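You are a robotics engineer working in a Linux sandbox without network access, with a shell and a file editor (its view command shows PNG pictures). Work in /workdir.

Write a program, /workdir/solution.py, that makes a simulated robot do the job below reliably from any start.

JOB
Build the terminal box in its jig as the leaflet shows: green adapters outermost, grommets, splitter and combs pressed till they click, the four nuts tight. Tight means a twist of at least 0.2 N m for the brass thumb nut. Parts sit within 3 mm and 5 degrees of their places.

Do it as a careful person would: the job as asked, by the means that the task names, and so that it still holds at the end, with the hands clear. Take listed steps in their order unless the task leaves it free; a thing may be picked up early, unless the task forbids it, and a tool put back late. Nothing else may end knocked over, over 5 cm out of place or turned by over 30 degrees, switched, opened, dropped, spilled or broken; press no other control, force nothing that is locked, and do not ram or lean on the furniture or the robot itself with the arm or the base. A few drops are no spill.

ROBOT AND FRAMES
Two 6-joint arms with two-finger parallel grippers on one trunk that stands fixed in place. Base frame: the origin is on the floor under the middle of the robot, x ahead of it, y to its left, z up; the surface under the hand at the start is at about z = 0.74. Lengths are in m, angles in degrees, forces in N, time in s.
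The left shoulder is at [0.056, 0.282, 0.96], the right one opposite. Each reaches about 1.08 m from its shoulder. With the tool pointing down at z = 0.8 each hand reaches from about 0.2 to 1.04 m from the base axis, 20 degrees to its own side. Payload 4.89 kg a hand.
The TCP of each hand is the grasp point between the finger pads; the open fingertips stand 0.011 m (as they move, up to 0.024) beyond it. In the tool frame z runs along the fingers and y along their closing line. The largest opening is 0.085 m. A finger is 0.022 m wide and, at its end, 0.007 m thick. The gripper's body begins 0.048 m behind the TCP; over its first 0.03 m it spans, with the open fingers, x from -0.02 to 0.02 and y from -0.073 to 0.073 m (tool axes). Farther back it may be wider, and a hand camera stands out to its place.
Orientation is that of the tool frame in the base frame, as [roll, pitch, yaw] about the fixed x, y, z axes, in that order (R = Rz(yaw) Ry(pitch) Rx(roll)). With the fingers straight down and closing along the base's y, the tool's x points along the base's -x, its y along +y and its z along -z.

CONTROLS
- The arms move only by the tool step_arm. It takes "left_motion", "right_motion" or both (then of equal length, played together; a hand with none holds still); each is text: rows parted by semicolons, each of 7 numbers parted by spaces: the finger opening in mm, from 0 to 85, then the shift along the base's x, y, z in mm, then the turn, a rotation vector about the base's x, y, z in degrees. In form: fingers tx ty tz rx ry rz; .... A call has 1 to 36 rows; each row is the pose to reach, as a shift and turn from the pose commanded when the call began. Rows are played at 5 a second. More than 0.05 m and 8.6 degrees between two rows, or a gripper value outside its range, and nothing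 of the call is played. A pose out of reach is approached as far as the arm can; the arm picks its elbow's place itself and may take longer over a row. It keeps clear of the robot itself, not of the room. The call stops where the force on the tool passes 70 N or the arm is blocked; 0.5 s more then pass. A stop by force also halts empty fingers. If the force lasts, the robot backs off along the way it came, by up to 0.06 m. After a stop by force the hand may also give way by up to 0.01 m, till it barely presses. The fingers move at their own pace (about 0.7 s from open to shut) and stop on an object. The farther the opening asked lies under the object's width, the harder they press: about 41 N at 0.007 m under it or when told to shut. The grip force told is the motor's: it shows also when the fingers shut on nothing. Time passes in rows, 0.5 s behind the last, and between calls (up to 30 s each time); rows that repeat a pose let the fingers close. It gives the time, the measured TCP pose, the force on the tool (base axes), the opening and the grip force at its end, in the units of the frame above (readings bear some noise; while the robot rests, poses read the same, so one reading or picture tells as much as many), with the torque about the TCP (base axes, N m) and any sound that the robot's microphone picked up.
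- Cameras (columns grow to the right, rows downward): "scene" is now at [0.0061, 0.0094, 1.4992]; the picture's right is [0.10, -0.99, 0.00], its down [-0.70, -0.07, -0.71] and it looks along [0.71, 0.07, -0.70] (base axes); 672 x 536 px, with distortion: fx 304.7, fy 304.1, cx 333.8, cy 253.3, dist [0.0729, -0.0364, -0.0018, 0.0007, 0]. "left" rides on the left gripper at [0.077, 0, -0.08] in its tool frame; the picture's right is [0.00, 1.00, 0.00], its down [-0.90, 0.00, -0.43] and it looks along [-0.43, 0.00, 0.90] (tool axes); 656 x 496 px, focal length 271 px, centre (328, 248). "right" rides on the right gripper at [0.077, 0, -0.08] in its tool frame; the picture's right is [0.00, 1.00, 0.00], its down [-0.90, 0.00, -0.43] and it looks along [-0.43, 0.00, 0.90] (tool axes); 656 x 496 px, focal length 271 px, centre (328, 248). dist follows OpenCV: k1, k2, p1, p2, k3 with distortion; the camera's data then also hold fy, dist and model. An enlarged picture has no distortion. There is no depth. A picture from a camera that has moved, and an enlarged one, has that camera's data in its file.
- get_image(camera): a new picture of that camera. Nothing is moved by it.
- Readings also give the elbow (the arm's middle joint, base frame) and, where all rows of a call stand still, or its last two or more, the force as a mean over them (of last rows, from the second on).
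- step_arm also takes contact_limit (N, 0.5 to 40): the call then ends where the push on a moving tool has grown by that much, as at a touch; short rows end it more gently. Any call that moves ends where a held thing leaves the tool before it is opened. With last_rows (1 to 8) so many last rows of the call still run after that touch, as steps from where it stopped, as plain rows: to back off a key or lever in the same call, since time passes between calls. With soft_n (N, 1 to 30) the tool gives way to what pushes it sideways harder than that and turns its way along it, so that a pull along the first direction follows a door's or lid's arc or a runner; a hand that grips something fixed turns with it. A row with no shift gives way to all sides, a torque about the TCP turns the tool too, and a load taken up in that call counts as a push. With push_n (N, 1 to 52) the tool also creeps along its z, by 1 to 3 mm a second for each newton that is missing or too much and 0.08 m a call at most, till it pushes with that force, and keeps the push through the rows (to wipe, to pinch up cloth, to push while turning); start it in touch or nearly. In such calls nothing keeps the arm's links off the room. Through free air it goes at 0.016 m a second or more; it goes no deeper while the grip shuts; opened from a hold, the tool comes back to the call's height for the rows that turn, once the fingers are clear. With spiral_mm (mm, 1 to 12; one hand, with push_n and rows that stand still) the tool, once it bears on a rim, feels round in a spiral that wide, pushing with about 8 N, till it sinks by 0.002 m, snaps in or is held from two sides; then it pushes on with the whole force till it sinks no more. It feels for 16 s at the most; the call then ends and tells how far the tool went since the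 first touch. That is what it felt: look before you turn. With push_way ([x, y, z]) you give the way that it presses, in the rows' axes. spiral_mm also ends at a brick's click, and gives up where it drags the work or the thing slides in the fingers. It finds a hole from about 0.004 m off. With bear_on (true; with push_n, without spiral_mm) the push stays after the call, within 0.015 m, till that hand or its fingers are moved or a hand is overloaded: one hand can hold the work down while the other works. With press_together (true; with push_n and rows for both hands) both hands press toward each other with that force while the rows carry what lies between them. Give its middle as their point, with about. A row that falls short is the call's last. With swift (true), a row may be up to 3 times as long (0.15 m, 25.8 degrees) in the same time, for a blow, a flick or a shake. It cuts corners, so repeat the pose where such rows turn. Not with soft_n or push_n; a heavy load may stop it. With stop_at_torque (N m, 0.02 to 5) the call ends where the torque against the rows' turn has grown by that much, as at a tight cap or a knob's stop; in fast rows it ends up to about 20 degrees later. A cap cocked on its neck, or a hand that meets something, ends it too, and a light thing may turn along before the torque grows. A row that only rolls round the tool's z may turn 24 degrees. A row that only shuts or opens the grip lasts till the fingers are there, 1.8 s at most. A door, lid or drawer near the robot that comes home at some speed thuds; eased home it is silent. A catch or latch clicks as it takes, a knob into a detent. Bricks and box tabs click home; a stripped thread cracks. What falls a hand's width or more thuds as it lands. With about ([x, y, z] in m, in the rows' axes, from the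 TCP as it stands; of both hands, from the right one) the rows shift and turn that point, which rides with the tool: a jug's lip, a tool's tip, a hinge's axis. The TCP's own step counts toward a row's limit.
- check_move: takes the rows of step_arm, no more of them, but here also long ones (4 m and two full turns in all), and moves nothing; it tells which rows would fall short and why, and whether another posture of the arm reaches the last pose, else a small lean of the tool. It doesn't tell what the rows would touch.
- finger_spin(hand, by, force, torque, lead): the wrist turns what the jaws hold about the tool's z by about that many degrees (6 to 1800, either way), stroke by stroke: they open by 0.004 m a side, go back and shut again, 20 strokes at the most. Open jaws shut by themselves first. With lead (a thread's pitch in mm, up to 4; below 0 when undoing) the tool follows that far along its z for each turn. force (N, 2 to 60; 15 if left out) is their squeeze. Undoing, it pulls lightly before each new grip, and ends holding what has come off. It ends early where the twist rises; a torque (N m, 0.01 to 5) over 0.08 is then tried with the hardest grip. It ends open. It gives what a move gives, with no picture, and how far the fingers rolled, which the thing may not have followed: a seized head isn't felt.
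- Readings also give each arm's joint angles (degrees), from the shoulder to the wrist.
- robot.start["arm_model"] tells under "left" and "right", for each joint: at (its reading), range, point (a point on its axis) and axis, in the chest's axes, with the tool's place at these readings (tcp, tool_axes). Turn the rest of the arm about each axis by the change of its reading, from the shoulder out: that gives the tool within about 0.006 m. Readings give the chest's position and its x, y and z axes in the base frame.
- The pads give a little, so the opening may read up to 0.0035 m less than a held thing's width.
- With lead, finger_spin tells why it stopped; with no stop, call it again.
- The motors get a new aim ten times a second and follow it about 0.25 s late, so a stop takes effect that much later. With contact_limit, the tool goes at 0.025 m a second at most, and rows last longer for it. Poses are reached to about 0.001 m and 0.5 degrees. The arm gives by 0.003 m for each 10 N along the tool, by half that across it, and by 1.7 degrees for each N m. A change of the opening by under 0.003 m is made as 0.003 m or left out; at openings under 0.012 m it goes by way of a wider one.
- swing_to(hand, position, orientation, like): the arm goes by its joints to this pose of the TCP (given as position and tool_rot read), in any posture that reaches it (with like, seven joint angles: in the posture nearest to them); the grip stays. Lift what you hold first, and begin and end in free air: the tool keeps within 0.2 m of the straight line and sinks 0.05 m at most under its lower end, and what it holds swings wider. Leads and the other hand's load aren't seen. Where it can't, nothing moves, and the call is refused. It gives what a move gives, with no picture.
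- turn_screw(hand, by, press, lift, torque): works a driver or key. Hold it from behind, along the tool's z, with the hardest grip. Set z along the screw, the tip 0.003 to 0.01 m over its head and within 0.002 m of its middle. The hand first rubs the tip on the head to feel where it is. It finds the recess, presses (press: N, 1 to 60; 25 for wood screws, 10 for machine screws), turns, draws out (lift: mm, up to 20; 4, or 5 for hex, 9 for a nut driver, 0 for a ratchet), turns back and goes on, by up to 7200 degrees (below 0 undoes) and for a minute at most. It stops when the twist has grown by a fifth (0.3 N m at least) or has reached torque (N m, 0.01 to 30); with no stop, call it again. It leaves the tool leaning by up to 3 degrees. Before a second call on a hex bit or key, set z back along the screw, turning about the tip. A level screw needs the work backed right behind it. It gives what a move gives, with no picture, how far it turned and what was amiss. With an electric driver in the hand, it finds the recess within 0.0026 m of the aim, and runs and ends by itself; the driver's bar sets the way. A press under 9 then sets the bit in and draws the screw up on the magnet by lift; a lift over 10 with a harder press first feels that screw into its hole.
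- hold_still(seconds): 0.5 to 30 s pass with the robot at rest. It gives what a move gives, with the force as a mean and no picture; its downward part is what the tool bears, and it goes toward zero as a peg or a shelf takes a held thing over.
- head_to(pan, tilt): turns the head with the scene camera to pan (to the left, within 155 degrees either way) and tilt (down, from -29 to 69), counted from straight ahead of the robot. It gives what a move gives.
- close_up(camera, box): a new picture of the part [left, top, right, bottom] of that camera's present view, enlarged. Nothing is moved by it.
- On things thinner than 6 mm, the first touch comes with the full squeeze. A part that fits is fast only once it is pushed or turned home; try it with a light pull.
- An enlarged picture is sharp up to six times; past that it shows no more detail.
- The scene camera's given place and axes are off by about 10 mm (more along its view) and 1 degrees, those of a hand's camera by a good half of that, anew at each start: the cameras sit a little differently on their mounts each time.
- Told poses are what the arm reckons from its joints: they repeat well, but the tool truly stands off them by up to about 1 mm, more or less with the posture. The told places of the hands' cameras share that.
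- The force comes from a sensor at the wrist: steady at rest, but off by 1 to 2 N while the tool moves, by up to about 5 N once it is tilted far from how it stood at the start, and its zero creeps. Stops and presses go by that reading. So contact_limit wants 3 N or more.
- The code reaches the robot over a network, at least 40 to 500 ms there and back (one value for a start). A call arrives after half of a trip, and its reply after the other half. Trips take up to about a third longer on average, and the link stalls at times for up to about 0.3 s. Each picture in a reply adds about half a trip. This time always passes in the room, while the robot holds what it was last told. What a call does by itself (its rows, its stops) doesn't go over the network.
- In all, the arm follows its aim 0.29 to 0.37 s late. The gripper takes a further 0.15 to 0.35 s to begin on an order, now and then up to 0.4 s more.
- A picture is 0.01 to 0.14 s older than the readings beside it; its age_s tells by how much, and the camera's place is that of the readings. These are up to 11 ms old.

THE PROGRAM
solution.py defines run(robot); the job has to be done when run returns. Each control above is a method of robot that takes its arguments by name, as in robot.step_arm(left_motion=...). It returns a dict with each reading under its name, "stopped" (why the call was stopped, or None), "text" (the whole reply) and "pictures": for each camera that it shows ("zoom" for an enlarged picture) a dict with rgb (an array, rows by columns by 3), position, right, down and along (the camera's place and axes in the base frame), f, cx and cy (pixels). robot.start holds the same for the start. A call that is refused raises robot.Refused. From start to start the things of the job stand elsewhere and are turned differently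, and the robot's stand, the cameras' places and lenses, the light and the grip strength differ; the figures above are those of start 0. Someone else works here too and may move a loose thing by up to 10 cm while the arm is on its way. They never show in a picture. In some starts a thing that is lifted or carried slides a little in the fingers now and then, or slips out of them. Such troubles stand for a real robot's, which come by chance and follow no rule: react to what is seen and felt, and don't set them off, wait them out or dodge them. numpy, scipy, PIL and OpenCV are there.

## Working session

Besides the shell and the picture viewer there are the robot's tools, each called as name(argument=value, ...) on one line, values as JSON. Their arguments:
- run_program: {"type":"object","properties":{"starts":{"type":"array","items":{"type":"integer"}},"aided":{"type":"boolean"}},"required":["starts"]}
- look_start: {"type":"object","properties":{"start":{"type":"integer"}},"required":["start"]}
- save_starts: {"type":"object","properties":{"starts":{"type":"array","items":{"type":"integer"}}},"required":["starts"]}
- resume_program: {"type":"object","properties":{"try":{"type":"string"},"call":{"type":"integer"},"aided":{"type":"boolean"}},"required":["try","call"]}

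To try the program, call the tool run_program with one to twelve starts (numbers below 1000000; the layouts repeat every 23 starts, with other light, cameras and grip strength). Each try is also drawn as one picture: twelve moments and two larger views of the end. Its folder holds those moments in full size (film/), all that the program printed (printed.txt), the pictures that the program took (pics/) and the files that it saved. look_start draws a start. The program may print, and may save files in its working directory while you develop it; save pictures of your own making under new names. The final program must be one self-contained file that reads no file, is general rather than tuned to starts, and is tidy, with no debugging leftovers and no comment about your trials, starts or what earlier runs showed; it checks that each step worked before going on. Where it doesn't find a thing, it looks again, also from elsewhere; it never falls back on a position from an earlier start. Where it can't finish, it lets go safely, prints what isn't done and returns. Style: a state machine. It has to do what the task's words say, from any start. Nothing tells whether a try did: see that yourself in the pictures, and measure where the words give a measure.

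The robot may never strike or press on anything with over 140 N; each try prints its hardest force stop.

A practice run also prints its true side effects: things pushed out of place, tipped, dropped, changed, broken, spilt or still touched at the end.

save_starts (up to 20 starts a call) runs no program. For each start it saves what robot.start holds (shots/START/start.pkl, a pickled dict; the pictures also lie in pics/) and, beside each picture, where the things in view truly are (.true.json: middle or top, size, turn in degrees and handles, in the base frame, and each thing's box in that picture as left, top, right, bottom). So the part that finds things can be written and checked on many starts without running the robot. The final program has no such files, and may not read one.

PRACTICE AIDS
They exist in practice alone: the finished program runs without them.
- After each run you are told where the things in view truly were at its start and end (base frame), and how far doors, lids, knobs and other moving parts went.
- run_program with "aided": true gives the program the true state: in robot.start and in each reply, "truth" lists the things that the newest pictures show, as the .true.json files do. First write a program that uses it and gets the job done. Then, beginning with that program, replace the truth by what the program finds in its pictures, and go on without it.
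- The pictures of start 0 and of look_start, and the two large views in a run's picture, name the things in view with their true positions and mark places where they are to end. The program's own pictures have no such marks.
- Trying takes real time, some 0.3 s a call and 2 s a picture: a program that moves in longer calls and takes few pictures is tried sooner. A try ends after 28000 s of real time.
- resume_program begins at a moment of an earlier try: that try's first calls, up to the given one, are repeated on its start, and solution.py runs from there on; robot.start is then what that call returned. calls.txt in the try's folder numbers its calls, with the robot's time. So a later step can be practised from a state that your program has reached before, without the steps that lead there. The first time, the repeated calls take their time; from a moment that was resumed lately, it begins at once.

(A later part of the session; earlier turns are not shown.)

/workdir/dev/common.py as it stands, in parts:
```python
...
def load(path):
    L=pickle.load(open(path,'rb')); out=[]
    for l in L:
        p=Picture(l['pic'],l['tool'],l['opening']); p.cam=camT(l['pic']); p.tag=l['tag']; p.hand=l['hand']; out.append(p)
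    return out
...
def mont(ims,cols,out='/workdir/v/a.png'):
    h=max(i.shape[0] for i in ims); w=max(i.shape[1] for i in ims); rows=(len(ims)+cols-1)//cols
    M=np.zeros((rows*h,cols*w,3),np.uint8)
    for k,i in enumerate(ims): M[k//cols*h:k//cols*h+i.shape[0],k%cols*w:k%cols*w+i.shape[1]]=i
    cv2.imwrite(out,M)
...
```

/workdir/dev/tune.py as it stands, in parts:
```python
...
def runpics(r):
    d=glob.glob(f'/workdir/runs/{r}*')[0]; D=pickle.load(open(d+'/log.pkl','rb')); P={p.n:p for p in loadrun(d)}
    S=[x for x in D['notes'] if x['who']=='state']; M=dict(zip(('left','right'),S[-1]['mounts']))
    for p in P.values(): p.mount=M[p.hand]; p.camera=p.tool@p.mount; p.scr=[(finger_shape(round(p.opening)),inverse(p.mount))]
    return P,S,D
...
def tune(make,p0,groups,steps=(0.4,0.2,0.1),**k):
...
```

```bash
cd /workdir && cat src/45_measuring.py src/50_job.py; cat dev/hooks.py dev/common.py dev/show.py dev/tune.py
```

```text
# ---------------------------------------------------------------------------------------------------------------------
# Measuring the housing, the cameras and the parts
# ---------------------------------------------------------------------------------------------------------------------

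HOUSING_OUTLINE = Shape([solid / MM for solid in HOUSING.solids[:8] + HOUSING.solids[-4:] + JIG.solids], spacing=50)


def world_sight(arm, picture, shape, pose, screens):
    """A sight of a shape that the six numbers shift along the base's axes and turn about its own middle."""
    back, middle = inverse(picture.tool @ arm.mount), carry(pose, shape.middle)
    return Sight(picture, shape, lambda x: back @ about(middle, nudge(x)) @ pose, screens)


def moved(shape, pose, x):
    return about(carry(pose, shape.middle), nudge(x)) @ pose


def spot_housing(arm, picture):
    """The likeliest pose of the housing in a picture of the whole table, with the share of its edges that were found."""
    hand = [(finger_shape(round(picture.opening)), inverse(arm.mount))]
    overview, best = Overview(picture, picture.tool @ arm.mount, arm.table_colour, hand), (0.0, None)
    for patch, shares in overview.patches(narrowest=80):
        overlap, pose = patch.best_match(HOUSING_OUTLINE, np.eye(4), TABLE, range(0, 180, 10))
        for yaw in (0, 180) if overlap > 0.55 and shares["pale"] > 0.4 else ():
            guess = pose @ turn("z", yaw)
            found = fit([world_sight(arm, picture, HOUSING, guess, hand)], [10, 10, 6, 1, 1, 4], (12, 6, 3, 1.5))
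            if found.support * overlap > best[0] and found.seen > 1000:
                pose_found = moved(HOUSING, guess, found.x)
                best = (found.support * overlap, shift(*pose_found[:2, 3], TABLE) @ turn("z", heading(pose_found)))
    return best


def fit_mount(pictures, guess):
    """The camera's place on the hand and the housing's pose, from pictures of the housing that also show the fingers."""
    def housing_at(x):
        return shift(*guess[:2, 3], TABLE) @ turn("z", heading(guess)) @ nudge([*x[6:9], 0, 0, x[9]])

    hand = [(finger_shape(round(pictures[0].opening)), inverse(MOUNT))]
    fingers = Shape(pads(pictures[0].opening), spacing=1.0)
    sights = [Sight(picture, fingers, lambda x: inverse(MOUNT @ nudge(x[:6]))) for picture in pictures]
    spread = [4, 4, 6, 0.7, 0.7, 0.7, 10, 10, 0.7, 2]
    starts = [np.r_[a, b, c, np.zeros(7)] for a, b, c in itertools.product((-4, 0, 4), (-4, 0, 4), (-5, 5))]
    x = max((fit(sights[:1], spread, (3, 1.5, 0.7), start) for start in starts), key=lambda one: one.support).x
    sights += [Sight(picture, HOUSING, lambda x, tool=picture.tool: inverse(tool @ MOUNT @ nudge(x[:6])) @ housing_at(x), hand)
               for picture in pictures]
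    starts = [x + np.r_[np.zeros(6), a, b, 0, 0] for a, b in ((0, 0), (6, 0), (-6, 0), (0, 6), (0, -6))]
    x = max((fit(sights, spread, (6, 3, 1.5), start) for start in starts), key=lambda one: one.support).x
    found = fit(sights, spread, (1.5, 1, 0.5, 0.5), x)
    return MOUNT @ nudge(found.x[:6]), housing_at(found.x), found.support


def fit_loose(bench, arm, thing, pictures, widely):
    """The pose of a thing that lies on the table, and the share of its edges that were found."""
    kind = thing.kind
    others = [(other.kind.shape, other.pose) for other in bench.loose
              if other is not thing and np.linalg.norm(other.middle - thing.middle) < other.kind.shape.radius + 0.1]
    screens = [bench.screens(arm, picture, others) for picture in pictures]
    spread = [4, 4, 0.6, 0, 0, 0 if kind.round and thing.upright else 6]
    guesses = [thing.pose]
    if widely and kind.labelled:
        guesses.append(about(thing.middle, turn("z", 180)) @ thing.pose)
    if widely and kind.shape is GROMMET:
        guesses.append(about(thing.middle, turn("z", 90)) @ thing.pose)
    best = (-1.0, None)
    for guess in guesses:
        sights = [world_sight(arm, picture, kind.shape, guess, hiding) for picture, hiding in zip(pictures, screens)]
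        found = fit(sights, spread, (3, 2, 1, 0.5) if widely else (1.5, 1, 0.5))
        if found.support > best[0] + 0.02:
            best = (found.support, moved(kind.shape, guess, found.x))
    return best


def fit_held(arm, picture, shape, held):
    """The pose of a held part in the tool's frame, and the share of its edges that were found."""
    screens = [(finger_shape(round(picture.opening)), inverse(arm.mount))]
    sight = Sight(picture, shape, lambda x: inverse(arm.mount) @ nudge(x) @ held, screens)
    found = fit([sight], [2, 0.5, 2, 1, 3, 1], (2, 1, 0.5))
    return nudge(found.x) @ held, found.support


def fit_housing(bench, arm, picture, load):
    """The housing's pose as this arm sees it from here, and the share of its edges that were found."""
    screens = bench.screens(arm, picture, load)
    sight = world_sight(arm, picture, HOUSING, bench.housing, [screen for screen in screens if screen[0] is not HOUSING])
    found = fit([sight], [0.7, 0.7, 0.5, 0, 0, 0.1], (1.5, 1, 0.5))
    return moved(HOUSING, bench.housing, found.x), found.support


# ---------------------------------------------------------------------------------------------------------------------
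# The job, as a state machine
# ---------------------------------------------------------------------------------------------------------------------

State = enum.Enum("State", "SURVEY CALIBRATE NEXT SEARCH AIM PICK STAGE INSERT PRESS TIGHTEN CHECK RECOVER LEAVE END")
SURVEY_VIEWS = [("left", 0.79, 0.45), ("right", 0.79, -0.1), ("left", 0.79, 0.15), ("right", 0.75, -0.3), ("left", 0.72, 0.65)]


class Job:
    def __init__(self, robot):
        self.link, self.bench = Link(robot), Bench()
        self.left, self.right = self.arms = [Arm(self.link, side) for side in ("left", "right")]
        self.arm, self.steps, self.surveyed = self.left, list(STEPS), []
        self.plan = self.held = None
        self.tries = 0

    @property
    def step(self):
        return self.steps[0]

    @property
    def kinds(self):
        return list(dict.fromkeys(step.kind for step in self.steps))

    def run(self):
        state = State.SURVEY
        while state is not State.END:
            try:
                state = getattr(self, state.name.lower())()
            except Mishap as mishap:
                print(f"{state.name}: {mishap}")
                state = State.END if state is State.LEAVE else State.RECOVER

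    def use(self, arm):
        """Sends the other arm out of the way."""
        if arm is not self.arm:
            self.arm.travel(self.arm.home)
        self.arm = arm
        return arm

    def survey(self):
        best = (0.0, None)
        for number, (side, x, y) in enumerate(SURVEY_VIEWS):
            arm = self.use(getattr(self, side))
            arm.travel(tool_pose([x, y, 1.16]))
            picture = arm.look()
            arm.table_colour = table_colour(picture)
            self.surveyed.append((arm, picture))
            best = max(best, spot_housing(arm, picture), key=lambda one: one[0])
            if number and best[0] > 0.3:
                self.bench.housing = best[1]
                return State.CALIBRATE
        print("The housing wasn't found.")
        return State.LEAVE

    def calibrate(self):
        for arm in (self.right, self.left):
            self.use(arm)
            pictures = []
            for roll in (0, 95, -95):
                arm.travel(arm.viewpoint(self.bench.housing[:3, 3], 0.25, roll))
                pictures.append(arm.look())
            arm.mount, self.bench.housing, support = fit_mount(pictures, self.bench.housing)
            self.surveyed += [(arm, picture) for picture in pictures]
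        for arm, picture in self.surveyed:
            self.bench.notice(arm, picture, self.kinds)
        return State.NEXT

    def next(self):
        if not self.steps:
            return State.LEAVE
        self.tries += 1
        if self.tries > 8:
            return State.LEAVE
        things = [thing for thing in self.bench.loose if thing.kind is self.step.kind]
        for thing in sorted(things, key=lambda one: (not one.upright, one.score < 0.6, np.linalg.norm(one.middle - self.arm.tool[:3, 3]))):
            self.plan = self.bench.plan(self.arms, thing, self.step)
            if self.plan:
                return State.AIM
        return State.SEARCH

    def search(self):
        for side, x, y in SURVEY_VIEWS:
            arm = self.use(getattr(self, side))
            arm.fingers(85)
            arm.travel(tool_pose([x, y, 1.1]))
            self.bench.notice(arm, arm.look(), self.kinds, any_rest=True)
            if any(thing.kind is self.step.kind for thing in self.bench.loose):
                break
        return State.NEXT

    def aim(self):
        """Looks at the thing from above, measures it, and plans again from what that shows."""
        arm, kind, expected = self.use(self.plan.arm), self.step.kind, self.plan.thing.middle
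        arm.asked = 85
        arm.travel(arm.viewpoint(expected, 0.17 + 0.6 * kind.shape.radius, arm.posture(self.plan.thing.pose @ self.plan.grip).roll))
        self.bench.notice(arm, arm.look(), self.kinds, any_rest=True)
        things = [thing for thing in self.bench.loose if thing.kind is kind and np.linalg.norm(thing.middle - expected) < 0.03]
        if not things:
            return State.NEXT
        self.thing = things[0]
        self.overhead = arm.look(self.thing.middle, kind.shape.radius + 0.008)
        support, self.thing.pose = fit_loose(self.bench, arm, self.thing, [self.overhead], widely=True)
        self.plan = self.bench.plan([arm] + [other for other in self.arms if other is not arm], self.thing, self.step)
        return State.PICK if self.plan and self.plan.arm is arm else State.NEXT

    def pick(self):
        plan, arm, thing, shape = self.plan, self.arm, self.thing, self.step.kind.shape
        grasp = plan.thing.pose @ plan.grip
        above = max(0.012, carry(thing.pose, shape.corners)[:, 2].max() + 0.006 - lowest(hand_shape(round(plan.opening)), grasp))
        arm.asked = plan.opening
        arm.travel(raised(grasp, above))
        near = arm.look(thing.middle, shape.radius + 0.008)
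        support, pose = fit_loose(self.bench, arm, thing, [self.overhead, near], widely=False)
        grasp = pose @ inverse(thing.pose) @ grasp
        thing.pose = pose
        arm.move(raised(grasp, above), grasp, stride=0.01)
        arm.fingers(plan.width - 8)
        if not plan.width - 4 < arm.opening < plan.width + 2:
            raise Mishap(f"the {thing.kind.name} isn't between the fingers")
        self.held = plan.grip
        self.held = inverse(plan.grip)
        self.bench.loose.remove(thing)
        arm.move(raised(grasp, 0.015), stride=0.008)
        return State.INSERT if plan.final else State.STAGE

    def stage(self):
        plan, arm, kind = self.plan, self.arm, self.step.kind
        down = plan.goal @ inverse(self.held)
        arm.travel(raised(down, 0.008), (kind.shape, self.held))
        fit_held(arm, arm.look(carry(arm.tool @ self.held, kind.shape.middle), kind.shape.radius + 0.005), kind.shape, self.held)
        arm.play(arm.line(arm.tool, raised(down, -0.0003), 0.002), contact_limit=5)
        arm.fingers(plan.opening)
        self.held = None
        self.bench.loose.append(self.bench.standing(kind, plan.goal))
        arm.move(raised(arm.tool, 0.04), stride=0.015)
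        return State.NEXT

    def insert(self):
        plan, arm, step, shape = self.plan, self.arm, self.step, self.step.kind.shape
        depth = step.entry - step.seat[2, 3]
        arm.travel(raised(plan.goal, depth + 0.005) @ inverse(self.held), (shape, self.held))
        self.held, support = fit_held(arm, arm.look(carry(arm.tool @ self.held, shape.middle), shape.radius + 0.005), shape, self.held)
        housing, support = fit_housing(self.bench, arm, arm.look(), [(shape, arm.tool @ self.held)])
        seated = housing @ inverse(self.bench.housing) @ plan.goal @ inverse(self.held)
        arm.move(raised(seated, depth + 0.003))
        self.link.heard = ""
        arm.play(arm.line(arm.tool, raised(seated, -0.0005), 0.002), contact_limit=8)
        self.short = arm.tool[2, 3] - seated[2, 3]
        self.seat = housing @ step.seat
        if step.finish == "tighten":
            return State.TIGHTEN
        arm.fingers(plan.width + RELEASE)
        self.held = None
        arm.move(raised(arm.tool, shape.high[2] + 0.005), stride=0.01)
        return State.PRESS if step.finish == "press" else State.CHECK

    def press(self):
        arm, shape = self.arm, self.step.kind.shape
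        top = gripping(carry(self.seat, [0, 0, shape.high[2]]), heading(arm.tool @ DOWN) + 90, 0, 0)
        arm.fingers(0)
        arm.move(raised(top, self.short + 0.003))
        arm.play([arm.tool] * 15, push_n=50)
        arm.move(raised(top, 0.03), stride=0.015)
        return State.CHECK

    def tighten(self):
        arm = self.arm
        for _ in range(3):
            self.link.call("finger_spin", hand=arm.side, by=1800, force=20, torque=0.3, lead=1)
        arm.asked = arm.opening
        self.held = None
        arm.move(raised(arm.tool, 0.03), stride=0.015)
        return State.CHECK

    def check(self):
        self.bench.built.append((self.step.kind.shape, inverse(self.bench.housing) @ self.plan.goal))
        self.steps.pop(0)
        self.tries = 0
        return State.NEXT

    def recover(self):
        return State.LEAVE

    def leave(self):
        self.arm.fingers(min(85, self.arm.opening + 8))
        self.arm.travel(self.arm.home)
        for step in self.steps:
            print(f"Not done: {step.kind.name}")
        return State.END


def run(robot):
    Job(robot).run()


# ---- development hooks (not part of the final program) ----
import pickle as _pickle
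import time as _time
import traceback as _tb


class _Spy:
    def __init__(self, robot):
        self._r, self.start, self.Refused, self.log, self.n = robot, robot.start, robot.Refused, [], 0
        self.last = robot.start

    def __getattr__(self, name):
        def call(**k):
            r = getattr(self._r, name)(**k)
            self.n += 1
            if "left_position" in r:
                self.last = r
            e = dict(n=self.n, call=name, args=k, reply={a: b for a, b in r.items() if a != "pictures"},
                     where=[f.name for f in _tb.extract_stack()[:-1]][-6:],
                     state={a: b for a, b in self.last.items() if a.startswith(("left_", "right_"))})
            for c, p in (r.get("pictures") or {}).items():
                e["pic"] = {a: b for a, b in p.items() if a != "rgb"}
            self.log.append(e)
            if "left_position" in r and (r.get("stopped") or name == "finger_spin" or "push_n" in k or "contact_limit" in k or "sound" in r["text"] or "heard" in r["text"]):
                h = k.get("hand") or ("left" if "left_motion" in k else "right")
                extra = [l for l in r["text"].split("\n") if not l.startswith(("left", "right", "chest", "head ", "clock"))]
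                note("   ", name, [a for a in k if "motion" not in a], "z %.1f" % (r[h + "_position"][2] * 1000 - 740), "F", r[h + "_force"], "op %.1f" % (r[h + "_opening"] * 1000), " ".join(extra).split("; the commanded")[0].replace("the force on the tool changed by as much as was asked", "touch")[:400])
            return r
        return call


_run = run
_spy = None
_notes = []
_trace = open("trace.txt", "w")


def note(*a):
    print("[%d]" % (_spy.n if _spy else 0), *[np.round(v, 2) if isinstance(v, (float, np.ndarray)) else v for v in a], file=_trace, flush=True)


_fit = fit


def fit(sights, spread, reaches=(4, 2, 1, 0.5), start=None):
    r = _fit(sights, spread, reaches, start)
    who = _tb.extract_stack()[-2].name
    if who not in ("spot_housing", "<genexpr>"):
        note("    ", who, r.x, "sup %.2f/%d" % (r.support, r.seen))
    _notes.append(dict(n=_spy.n, who=who, x=r.x, support=r.support, pts=[(s.picture.n, s.project(r.x).astype(np.float32)) for s in sights]))
    return r


_init = Picture.__init__


def _pinit(self, *a):
    _init(self, *a)
    self.n = _spy.n


Picture.__init__ = _pinit


def _wrap(name):
    f = getattr(Job, name)

    def g(self):
        t = _time.process_time()
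        if name not in ("next",):
            note(name.upper(), self.step.kind.name if self.steps else "", self.arm.side, "t=%.0f" % _spy.last.get("clock", 0))
        try:
            _notes.append(dict(n=_spy.n, who="state", name=name, housing=self.bench.housing, mounts=[a.mount for a in self.arms], colours=[a.table_colour for a in self.arms], top=self.bench.top,
                               loose=[(t.kind.name, t.pose, t.score) for t in self.bench.loose], left=len(self.steps), held=self.held))
            return f(self)
        except Mishap as m:
            note("MISHAP", m)
            raise
        finally:
            p = self.plan
            if name in ("next", "aim") and p:
                T = p.thing.pose @ p.grip
                note("    plan", p.arm.side, "final" if p.final else "stage", p.thing.middle[:2] * 1000, "->", p.goal[:2, 3] * 1000, "tilt %d roll %d->%d w %.1f op %.1f" % (tilt(T @ DOWN), p.arm.posture(T).roll, p.arm.posture(p.goal @ p.grip).roll, p.width, p.opening), "cpu %.1f" % (_time.process_time() - t))
            if name == "calibrate":
                note("    things", " ".join("%s%d" % (t.kind.name[:3], t.score * 100) for t in self.bench.loose), self.bench.housing[:3, 3] * 1000, heading(self.bench.housing))
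            if name == "insert":
                note("    short %.2f" % (getattr(self, "short", 0) * 1000))
    setattr(Job, name, g)


if 'ALLKINDS':
    _all = list(STEPS)
    Job.kinds = property(lambda self: list(dict.fromkeys(s.kind for s in _all if s.kind.name not in {t.kind.name for t in STEPS} - {t.kind.name for t in self.steps})))

for _s in State:
    if hasattr(Job, _s.name.lower()):
        _wrap(_s.name.lower())


def run(robot):
    global _spy
    np.set_printoptions(suppress=True, linewidth=200, precision=2)
    _spy = _Spy(robot)
    try:
        _run(_spy)
    finally:
        _pickle.dump(dict(log=_spy.log, notes=_notes, truth=robot.start.get("truth")), open("log.pkl", "wb"))
import pickle,glob,sys
for f in sorted(glob.glob('/workdir/src/*.py')): exec(compile(open(f).read(),f,'exec'))
np.set_printoptions(suppress=True,linewidth=200,precision=3)
N=np.eye(4); N[:3,:3]=np.array([[0,-0.90255,-0.43058],[1,0,0],[0,-0.43058,0.90255]]); N[:3,3]=[0.077,0,-0.08]
def camT(p):
    R=np.c_[p['right'],p['down'],p['along']]; u,s,vt=np.linalg.svd(R); T=np.eye(4); T[:3,:3]=u@vt; T[:3,3]=p['position']; return T
def load(path):
    L=pickle.load(open(path,'rb')); out=[]
    for l in L:
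        p=Picture(l['pic'],l['tool'],l['opening']); p.cam=camT(l['pic']); p.tag=l['tag']; p.hand=l['hand']; out.append(p)
    return out
def draw(sights,x,scale=2):
    im=cv2.resize(sights[0].picture.rgb[:,:,::-1],None,fx=scale,fy=scale,interpolation=cv2.INTER_CUBIC)
    for s in sights:
        s.choose(x)
        for u,v in (s.project(x)+0.5)*scale-0.5: cv2.circle(im,(int(u*16),int(v*16)),14,(255,0,255),-1,cv2.LINE_AA,4)
    return im
def mont(ims,cols,out='/workdir/v/a.png'):
    h=max(i.shape[0] for i in ims); w=max(i.shape[1] for i in ims); rows=(len(ims)+cols-1)//cols
    M=np.zeros((rows*h,cols*w,3),np.uint8)
    for k,i in enumerate(ims): M[k//cols*h:k//cols*h+i.shape[0],k%cols*w:k%cols*w+i.shape[1]]=i
    cv2.imwrite(out,M)
def ortho(p,Tco,z,x0,x1,y0,y1,res):
    """x to the right, y up; mm in the object's frame"""
    K=np.array([[p.focal,0,p.centre[0]],[0,p.focal,p.centre[1]],[0,0,1]])
    A=np.array([[res,0,x0],[0,-res,y1],[0,0,z],[0,0,1000]])/1000
    return cv2.warpPerspective(p.rgb[:,:,::-1],K@(Tco@A)[:3],(int((x1-x0)/res),int((y1-y0)/res)),flags=cv2.INTER_CUBIC|cv2.WARP_INVERSE_MAP,borderMode=cv2.BORDER_CONSTANT)
def grid(im,x0,x1,y0,y1,res,step=10):
    im=im.copy(); o=im.copy()
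    for x in np.arange(np.ceil(x0/step)*step,x1,step):
        u=int(round((x-x0)/res)); cv2.line(o,(u,0),(u,im.shape[0]),(0,0,255),1); cv2.putText(im,'%d'%x,(u+2,12),0,0.4,(0,0,200),1)
    for y in np.arange(np.ceil(y0/step)*step,y1,step):
        v=int(round((y1-y)/res)); cv2.line(o,(0,v),(im.shape[1],v),(0,0,255),1); cv2.putText(im,'%d'%y,(2,v-2),0,0.4,(0,0,200),1)
    return cv2.addWeighted(im,0.75,o,0.25,0)
def toolpose(s,h):
    T=np.eye(4); T[:3,:3]=Rotation.from_euler('xyz',s[h+'_tool_rot'],degrees=True).as_matrix(); T[:3,3]=s[h+'_position']; return T
def loadrun(d):
    """pictures of a run with the hooks' log"""
    D=pickle.load(open(d+'/log.pkl','rb'))
    files=[f for f in sorted(glob.glob(d+'/pics/*.png'),key=lambda f:int(f.split('/')[-1].split('_')[0])) if not f.split('/')[-1].startswith('000_')]
    es=[e for e in D['log'] if 'pic' in e]; out=[]
    assert len(es)==len(files),(len(es),len(files))
    for e,f in zip(es,files):
        h=e['args']['camera']
        if h=='scene': continue
        p=Picture(dict(e['pic'],rgb=cv2.imread(f)[:,:,::-1].copy()),toolpose(e['state'],h),e['state'][h+'_opening']*1000)
        p.hand=h;p.n=e['n'];p.truth=e['reply'].get('truth');p.file=f;p.where=e['where'];p.cam=camT(e['pic']); out.append(p)
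    return out
PAL=np.array([[200,150,110],[255,255,255],[0,0,0],[255,0,0],[0,200,0],[0,255,255],[0,140,255],[0,0,255]],np.uint8)
def tintview(p,table): return PAL[tint_map(p,table)]
# show.py RUN n1 n2 ... : pictures (by call number) with the last fit's points drawn
exec(open('/workdir/dev/common.py').read())
d=glob.glob('/workdir/runs/'+sys.argv[1]+'*')[0]; D=pickle.load(open(d+'/log.pkl','rb'))
files=[f for f in sorted(glob.glob(d+'/pics/*.png'),key=lambda f:int(f.split('/')[-1].split('_')[0])) if not f.split('/')[-1].startswith('000_')]
F=dict(zip([e['n'] for e in D['log'] if 'pic' in e],files)); ims=[]
args=sys.argv[2:]; sc=1.0; cols=2; raw=False
for a in args:
    if a.startswith('s'): sc=float(a[1:]); continue
    if a.startswith('c'): cols=int(a[1:]); continue
    if a=='raw': raw=True; continue
    n=min(F,key=lambda k:abs(k-int(a))); im=cv2.resize(cv2.imread(F[n]),None,fx=sc,fy=sc,interpolation=cv2.INTER_AREA)
    fits=[x for x in D['notes'] if 'pts' in x and any(k==n for k,_ in x['pts'])]
    if fits and not raw:
        last=[x for x in fits if x['n']==fits[-1]['n']]; b=max(last,key=lambda x:x['support']) if last[0]['who']!='fit_mount' else last[-1]
        for k,pts in b['pts']:
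            if k==n:
                for u,v in (pts+0.5)*sc-0.5: cv2.circle(im,(int(u*16),int(v*16)),12,(255,0,255),-1,cv2.LINE_AA,4)
    cv2.putText(im,str(n),(4,16),0,0.55,(0,0,255),2); ims.append(im)
mont(ims,cols)
exec(open('/workdir/dev/common.py').read())
def runpics(r):
    d=glob.glob(f'/workdir/runs/{r}*')[0]; D=pickle.load(open(d+'/log.pkl','rb')); P={p.n:p for p in loadrun(d)}
    S=[x for x in D['notes'] if x['who']=='state']; M=dict(zip(('left','right'),S[-1]['mounts']))
    for p in P.values(): p.mount=M[p.hand]; p.camera=p.tool@p.mount; p.scr=[(finger_shape(round(p.opening)),inverse(p.mount))]
    return P,S,D
def pickgroups(r,name):
    """(overhead, near) pictures and pose of each pick of this kind"""
    P,S,D=runpics(r); out=[]
    for a,b in zip(S,S[1:]):
        if a['name']=='aim' and b['name']=='pick':
            ps=[p for n,p in P.items() if a['n']<n<=b['n']][-1:]+[p for n,p in P.items() if n>b['n']][:1]
            c=on_plane(ps[0],ps[0].camera,[ps[0].size/2],TABLE+.01)[0]
            t=min(b['loose'],key=lambda t:np.linalg.norm(t[1][:3,3]-c))
            if name in t[0]: out.append((ps,t[1]))
    return out
def score(shape,groups,verbose=False,spread=(3,3,1,0,0,4)):
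    tot=0
    for ps,pose in groups:
        mid=carry(pose,shape.middle)
        S=[Sight(p,shape,lambda x,p=p:inverse(p.camera)@about(mid,nudge(x))@pose,p.scr) for p in ps]
        r=fit(S,spread,(2,1,0.5)); c=0;w=0
        for s in S:
            _,_,off,cl,wt,sc=s.measure(r.x,0.5); c+=(wt*cl*np.exp(-(off/sc/0.15)**2)).sum(); w+=wt.sum()
        tot+=c*shape.spacing/MM
        if verbose: print('  ',r.x.round(2),round(r.support,2),round(c/w,2))
    return tot
def tune(make,p0,groups,steps=(0.4,0.2,0.1),**k):
    p=np.array(p0,float); best=score(make(*p),groups,True,**k)
    for st in steps:
        for _ in range(2):
            for i in range(len(p)):
                for sg in(1,-1):
                    q=p.copy(); q[i]+=sg*st; v=score(make(*q),groups,**k)
                    if v>best: best,p=v,q; break
    print(p,round(best)); score(make(*p),groups,True,**k); return p
```

```bash
cd /workdir; ls runs; ls start0/pics; cat runs/009*/trace.txt | head -80
```

```text
002_start0
003_start0
004_start0
005_start0
006_start0
006_start1
006_start10
006_start11
006_start2
006_start3
006_start4
006_start5
006_start6
006_start7
006_start8
006_start9
007_start0
008_start0
009_start0
000_left.json
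000_left.png
000_right.json
000_right.png
000_scene.json
000_scene.png
[0] SURVEY grommet left t=0
[5] CALIBRATE grommet right t=13
[11]      fit_mount [ 3.27 -3.65  9.19 -0.37  0.19 -0.46 -4.4  -7.3   0.1  -0.32] sup 0.56/16548
[18]      fit_mount [ 2.27  0.95  5.89  0.74 -0.29  0.6   0.71  0.48 -0.02 -0.24] sup 0.59/16941
[18]     things whi96 com90 yel96 gas86 gro89 nut92 blu96 blu96 cap96 nut96 gre95 gre94 nut94 spl75 lid96 nut96 cov95 gro85 com87 [795.43  99.22 739.98] -90.14
[18]     plan left stage [958.2  190.05] -> [708.2  265.05] tilt 45 roll -104->-53 w 28.0 op 40.0 cpu 0.2
[18] AIM grommet left t=61
[21]      fit_loose [0.22 0.   0.71 0.   0.   0.88] sup 0.69/356
[21]      fit_loose [-1.94  0.14 -0.04  0.    0.   -0.28] sup 0.48/350
[21]     plan left stage [958.83 189.1 ] -> [708.83 264.1 ] tilt 44 roll -100->-49 w 28.0 op 40.0 cpu 0.6
[21] PICK grommet left t=73
[23]      fit_loose [-0.08 -0.08  0.35  0.    0.    0.07] sup 0.69/557
[27] STAGE grommet left t=87
[29]      fit_held [-1.89  0.21  1.37 -0.24 -0.39  0.12] sup 0.64/146
[30]     step_arm ['contact_limit'] z 24.7 F [1.5, -0.4, 2.3] op 28.1 
[32]     plan left final [708.83 264.1 ] -> [767.67 198.79] tilt 0 roll 45->-6 w 17.6 op 29.6 cpu 0.0
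[32] AIM grommet left t=100
[35]      fit_loose [0.22 0.2  0.48 0.   0.   0.5 ] sup 0.53/217
[35]      fit_loose [-1.48 -1.82 -0.07  0.    0.    2.86] sup 0.24/219
[35]     plan left stage [710.14 267.55] -> [710.14 267.55] tilt 45 roll 49->-26 w 17.6 op 29.6 cpu 0.6
[35] PICK grommet left t=106
[37]      fit_loose [ 0.02  0.08 -0.48  0.    0.   -1.56] sup 0.40/538
[41] STAGE grommet left t=120
[43]      fit_held [ 3.07  0.73 -3.41  0.66  3.06 -0.15] sup 0.27/283
[44]     step_arm ['contact_limit'] z 27.8 F [-0.7, 0.9, 1.3] op 17.9 stopped in row 4 (left hand): touch
[46]     plan left final [710.14 267.55] -> [767.67 198.79] tilt 0 roll -45->-6 w 17.6 op 29.6 cpu 0.0
[46] AIM grommet left t=133
[49]      fit_loose [ 0.25 -0.1   0.77  0.    0.    0.51] sup 0.75/247
[49]      fit_loose [-0.68 -0.9  -0.04  0.    0.   12.71] sup 0.16/236
[49]     plan left stage [708.93 265.41] -> [708.93 265.41] tilt 45 roll -26->-49 w 17.6 op 29.6 cpu 0.6
[49] PICK grommet left t=137
[52]      fit_loose [-0.    0.18 -0.23  0.    0.    0.08] sup 0.66/432
[55] STAGE grommet left t=151
[57]      fit_held [-0.86  0.03  0.27 -0.09  1.37 -0.01] sup 0.84/168
[58]     step_arm ['contact_limit'] z 25.0 F [1.2, -1.0, 3.3] op 17.9 
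[60]     plan left final [708.93 265.41] -> [767.67 198.79] tilt 0 roll -45->-6 w 17.6 op 29.6 cpu 0.0
[60] AIM grommet left t=162
[63]      fit_loose [ 0.81  0.37  1.14  0.    0.   -0.5 ] sup 0.49/352
[63]      fit_loose [-0.33 -0.71 -0.16  0.    0.    0.41] sup 0.13/339
[63]     plan left final [710.59 266.96] -> [767.67 198.79] tilt 0 roll -45->-6 w 17.6 op 29.6 cpu 0.5
[63] PICK grommet left t=166
[65]      fit_loose [-0.05 -0.07 -0.11  0.    0.    0.05] sup 0.52/669
[68] INSERT grommet left t=177
[70]      fit_held [ 0.09 -0.1  -0.18 -0.17  0.81 -0.27] sup 0.46/292
[71]      fit_housing [-0.15 -0.1   0.27  0.    0.   -0.02] sup 0.57/3597
[73]     step_arm ['contact_limit'] z 72.6 F [-0.4, -0.1, 0.8] op 17.9 stopped in row 7 (left hand): touch
[75]     short 24.32
[75] PRESS grommet left t=189
[79]     step_arm ['push_n'] z 87.6 F [-14.8, -3.0, 52.9] op 0.0 
[82] MISHAP the left arm fell short
[82] RECOVER grommet left t=202
[82] LEAVE grommet left t=202
```

View /workdir/start0/pics/000_scene.png

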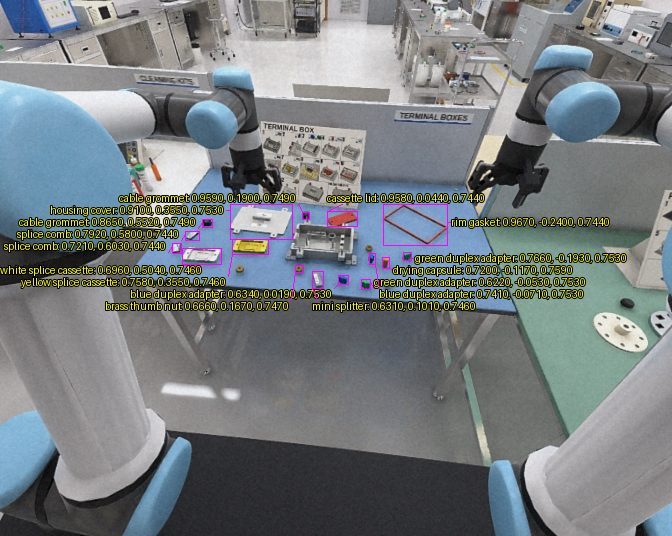

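```bash
cd /workdir && timeout 100 python3 -u dev/show.py 009 s1 c2 raw 63 65 70 71 && cat shots/0/pics/*scene*.true.json | python3 -c "
import json,sys
d=json.load(sys.stdin)
for t in (d if isinstance(d,list) else d.get('things',d)): print(t)" | cut -c1-260
```

```text
{'name': 'green duplex adapter', 'centre': [0.622, -0.053, 0.753], 'size': [0.027, 0.018, 0.026], 'yaw': -102.0, 'tilt': 0, 'foot_top_z': [0.74, 0.766], 'box': [361, 279, 370, 289]}
{'name': 'blue duplex adapter', 'centre': [0.741, -0.071, 0.753], 'size': [0.027, 0.018, 0.026], 'yaw': -1.0, 'tilt': 0, 'foot_top_z': [0.74, 0.766], 'box': [369, 253, 375, 264]}
{'name': 'blue duplex adapter', 'centre': [0.634, 0.019, 0.753], 'size': [0.027, 0.018, 0.026], 'yaw': 71.0, 'tilt': 0, 'foot_top_z': [0.74, 0.766], 'box': [338, 275, 348, 284]}
{'name': 'green duplex adapter', 'centre': [0.766, -0.193, 0.753], 'size': [0.027, 0.018, 0.026], 'yaw': 116.0, 'tilt': 0, 'foot_top_z': [0.74, 0.766], 'box': [403, 252, 411, 260]}
{'name': 'drying capsule', 'centre': [0.72, -0.117, 0.759], 'size': [0.018, 0.018, 0.038], 'yaw': 113.0, 'tilt': 0, 'foot_top_z': [0.74, 0.778], 'box': [382, 257, 389, 268]}
{'name': 'white splice cassette', 'centre': [0.696, 0.504, 0.746], 'size': [0.112, 0.056, 0.012], 'yaw': -89.0, 'tilt': 0, 'foot_top_z': [0.74, 0.752], 'box': [182, 248, 221, 264]}
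{'name': 'yellow splice cassette', 'centre': [0.758, 0.355, 0.746], 'size': [0.112, 0.056, 0.012], 'yaw': -88.0, 'tilt': 0, 'foot_top_z': [0.74, 0.752], 'box': [232, 239, 268, 254]}
{'name': 'cassette lid', 'centre': [0.958, 0.044, 0.744], 'size': [0.112, 0.056, 0.008], 'yaw': -56.0, 'tilt': 0, 'foot_top_z': [0.74, 0.748], 'box': [327, 211, 357, 226]}
{'name': 'rim gasket', 'centre': [0.967, -0.24, 0.744], 'size': [0.208, 0.138, 0.008], 'yaw': -130.0, 'tilt': 0, 'foot_top_z': [0.74, 0.748], 'box': [383, 204, 447, 245]}
{'name': 'housing cover', 'centre': [0.91, 0.355, 0.753], 'size': [0.208, 0.182, 0.026], 'yaw': -93.0, 'tilt': 0, 'foot_top_z': [0.74, 0.766], 'box': [230, 204, 292, 239]}
{'name': 'cable grommet', 'centre': [0.959, 0.19, 0.749], 'size': [0.018, 0.028, 0.024], 'yaw': -77.0, 'tilt': 90, 'foot_top_z': [0.74, 0.758], 'box': [302, 212, 309, 219]}
{'name': 'cable grommet', 'centre': [0.865, 0.552, 0.749], 'size': [0.018, 0.028, 0.024], 'yaw': -167.0, 'tilt': 90, 'foot_top_z': [0.74, 0.758], 'box': [202, 219, 212, 227]}
{'name': 'mini splitter', 'centre': [0.631, 0.101, 0.746], 'size': [0.06, 0.012, 0.021], 'yaw': -160.0, 'tilt': 90, 'foot_top_z': [0.74, 0.752], 'box': [312, 271, 323, 288]}
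{'name': 'splice comb', 'centre': [0.792, 0.58, 0.744], 'size': [0.04, 0.022, 0.009], 'yaw': 161.0, 'tilt': 0, 'foot_top_z': [0.74, 0.749], 'box': [185, 231, 199, 240]}
{'name': 'splice comb', 'centre': [0.721, 0.603, 0.744], 'size': [0.04, 0.022, 0.009], 'yaw': -157.0, 'tilt': 0, 'foot_top_z': [0.74, 0.749], 'box': [172, 243, 181, 253]}
{'name': 'brass thumb nut', 'centre': [0.666, 0.167, 0.747], 'size': [0.025, 0.025, 0.015], 'yaw': -22.0, 'tilt': 0, 'foot_top_z': [0.74, 0.755], 'box': [295, 265, 303, 272]}
```

View /workdir/v/a.png

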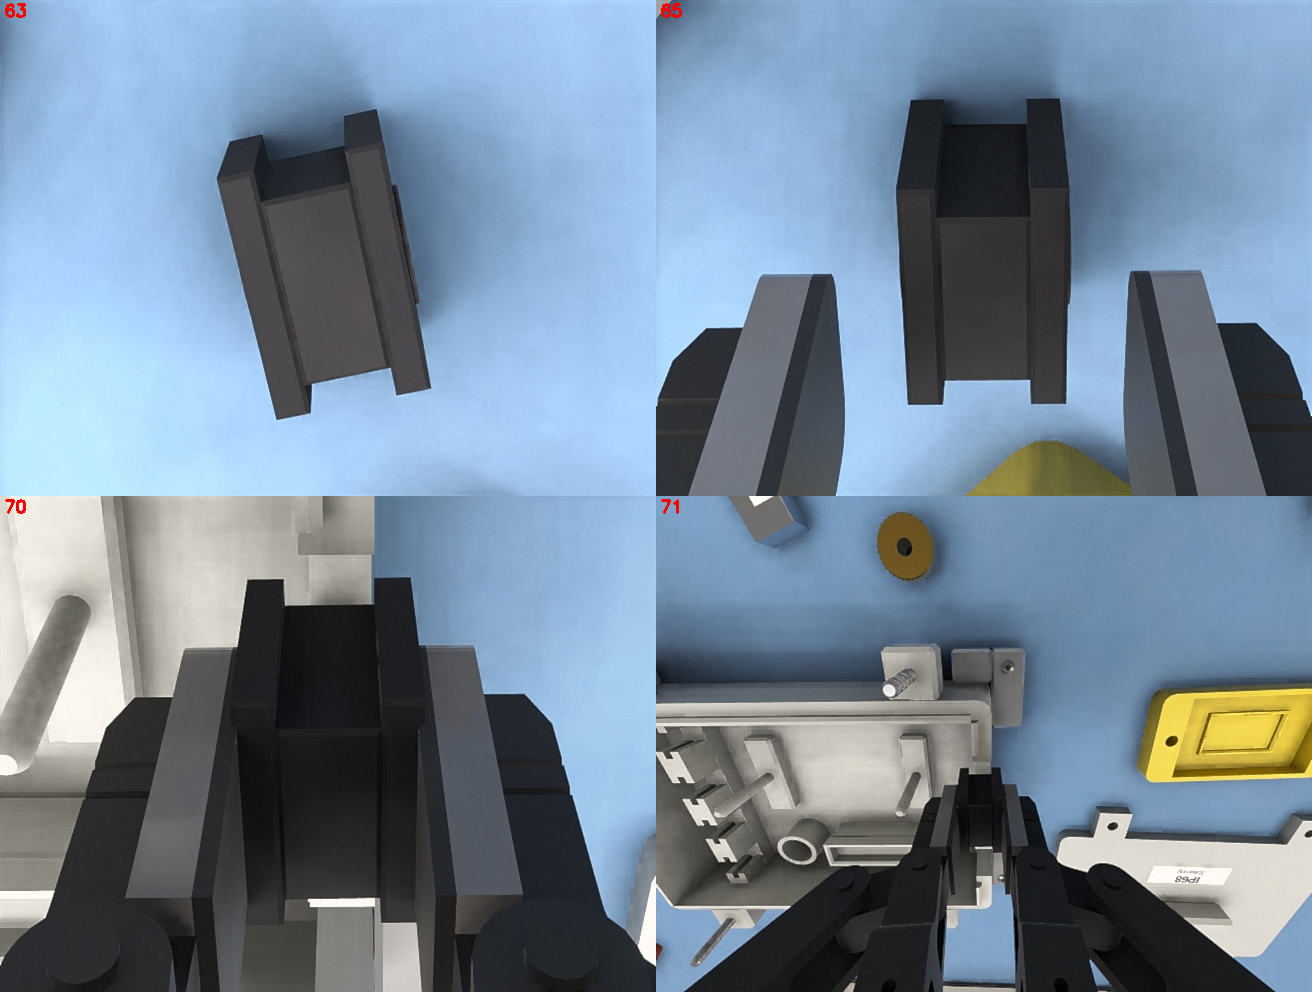

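```bash
cd /workdir && cat > /tmp/g.py <<'E'
exec(open('/workdir/dev/tune.py').read())
P,S,D=runpics('009')
ims=[]
for n in (21,23,29,35,37,49):
    k=min(P,key=lambda k:abs(k-n)); im=P[k].rgb[:,:,::-1].astype(np.float32)
    im=(255*(np.clip(im/130,0,1))**0.8).astype(np.uint8).copy(); cv2.putText(im,str(k),(4,16),0,0.55,(0,0,255),2); ims.append(im)
mont(ims,2)
E
timeout 100 python3 -u /tmp/g.py
```

```text
(no output)
```

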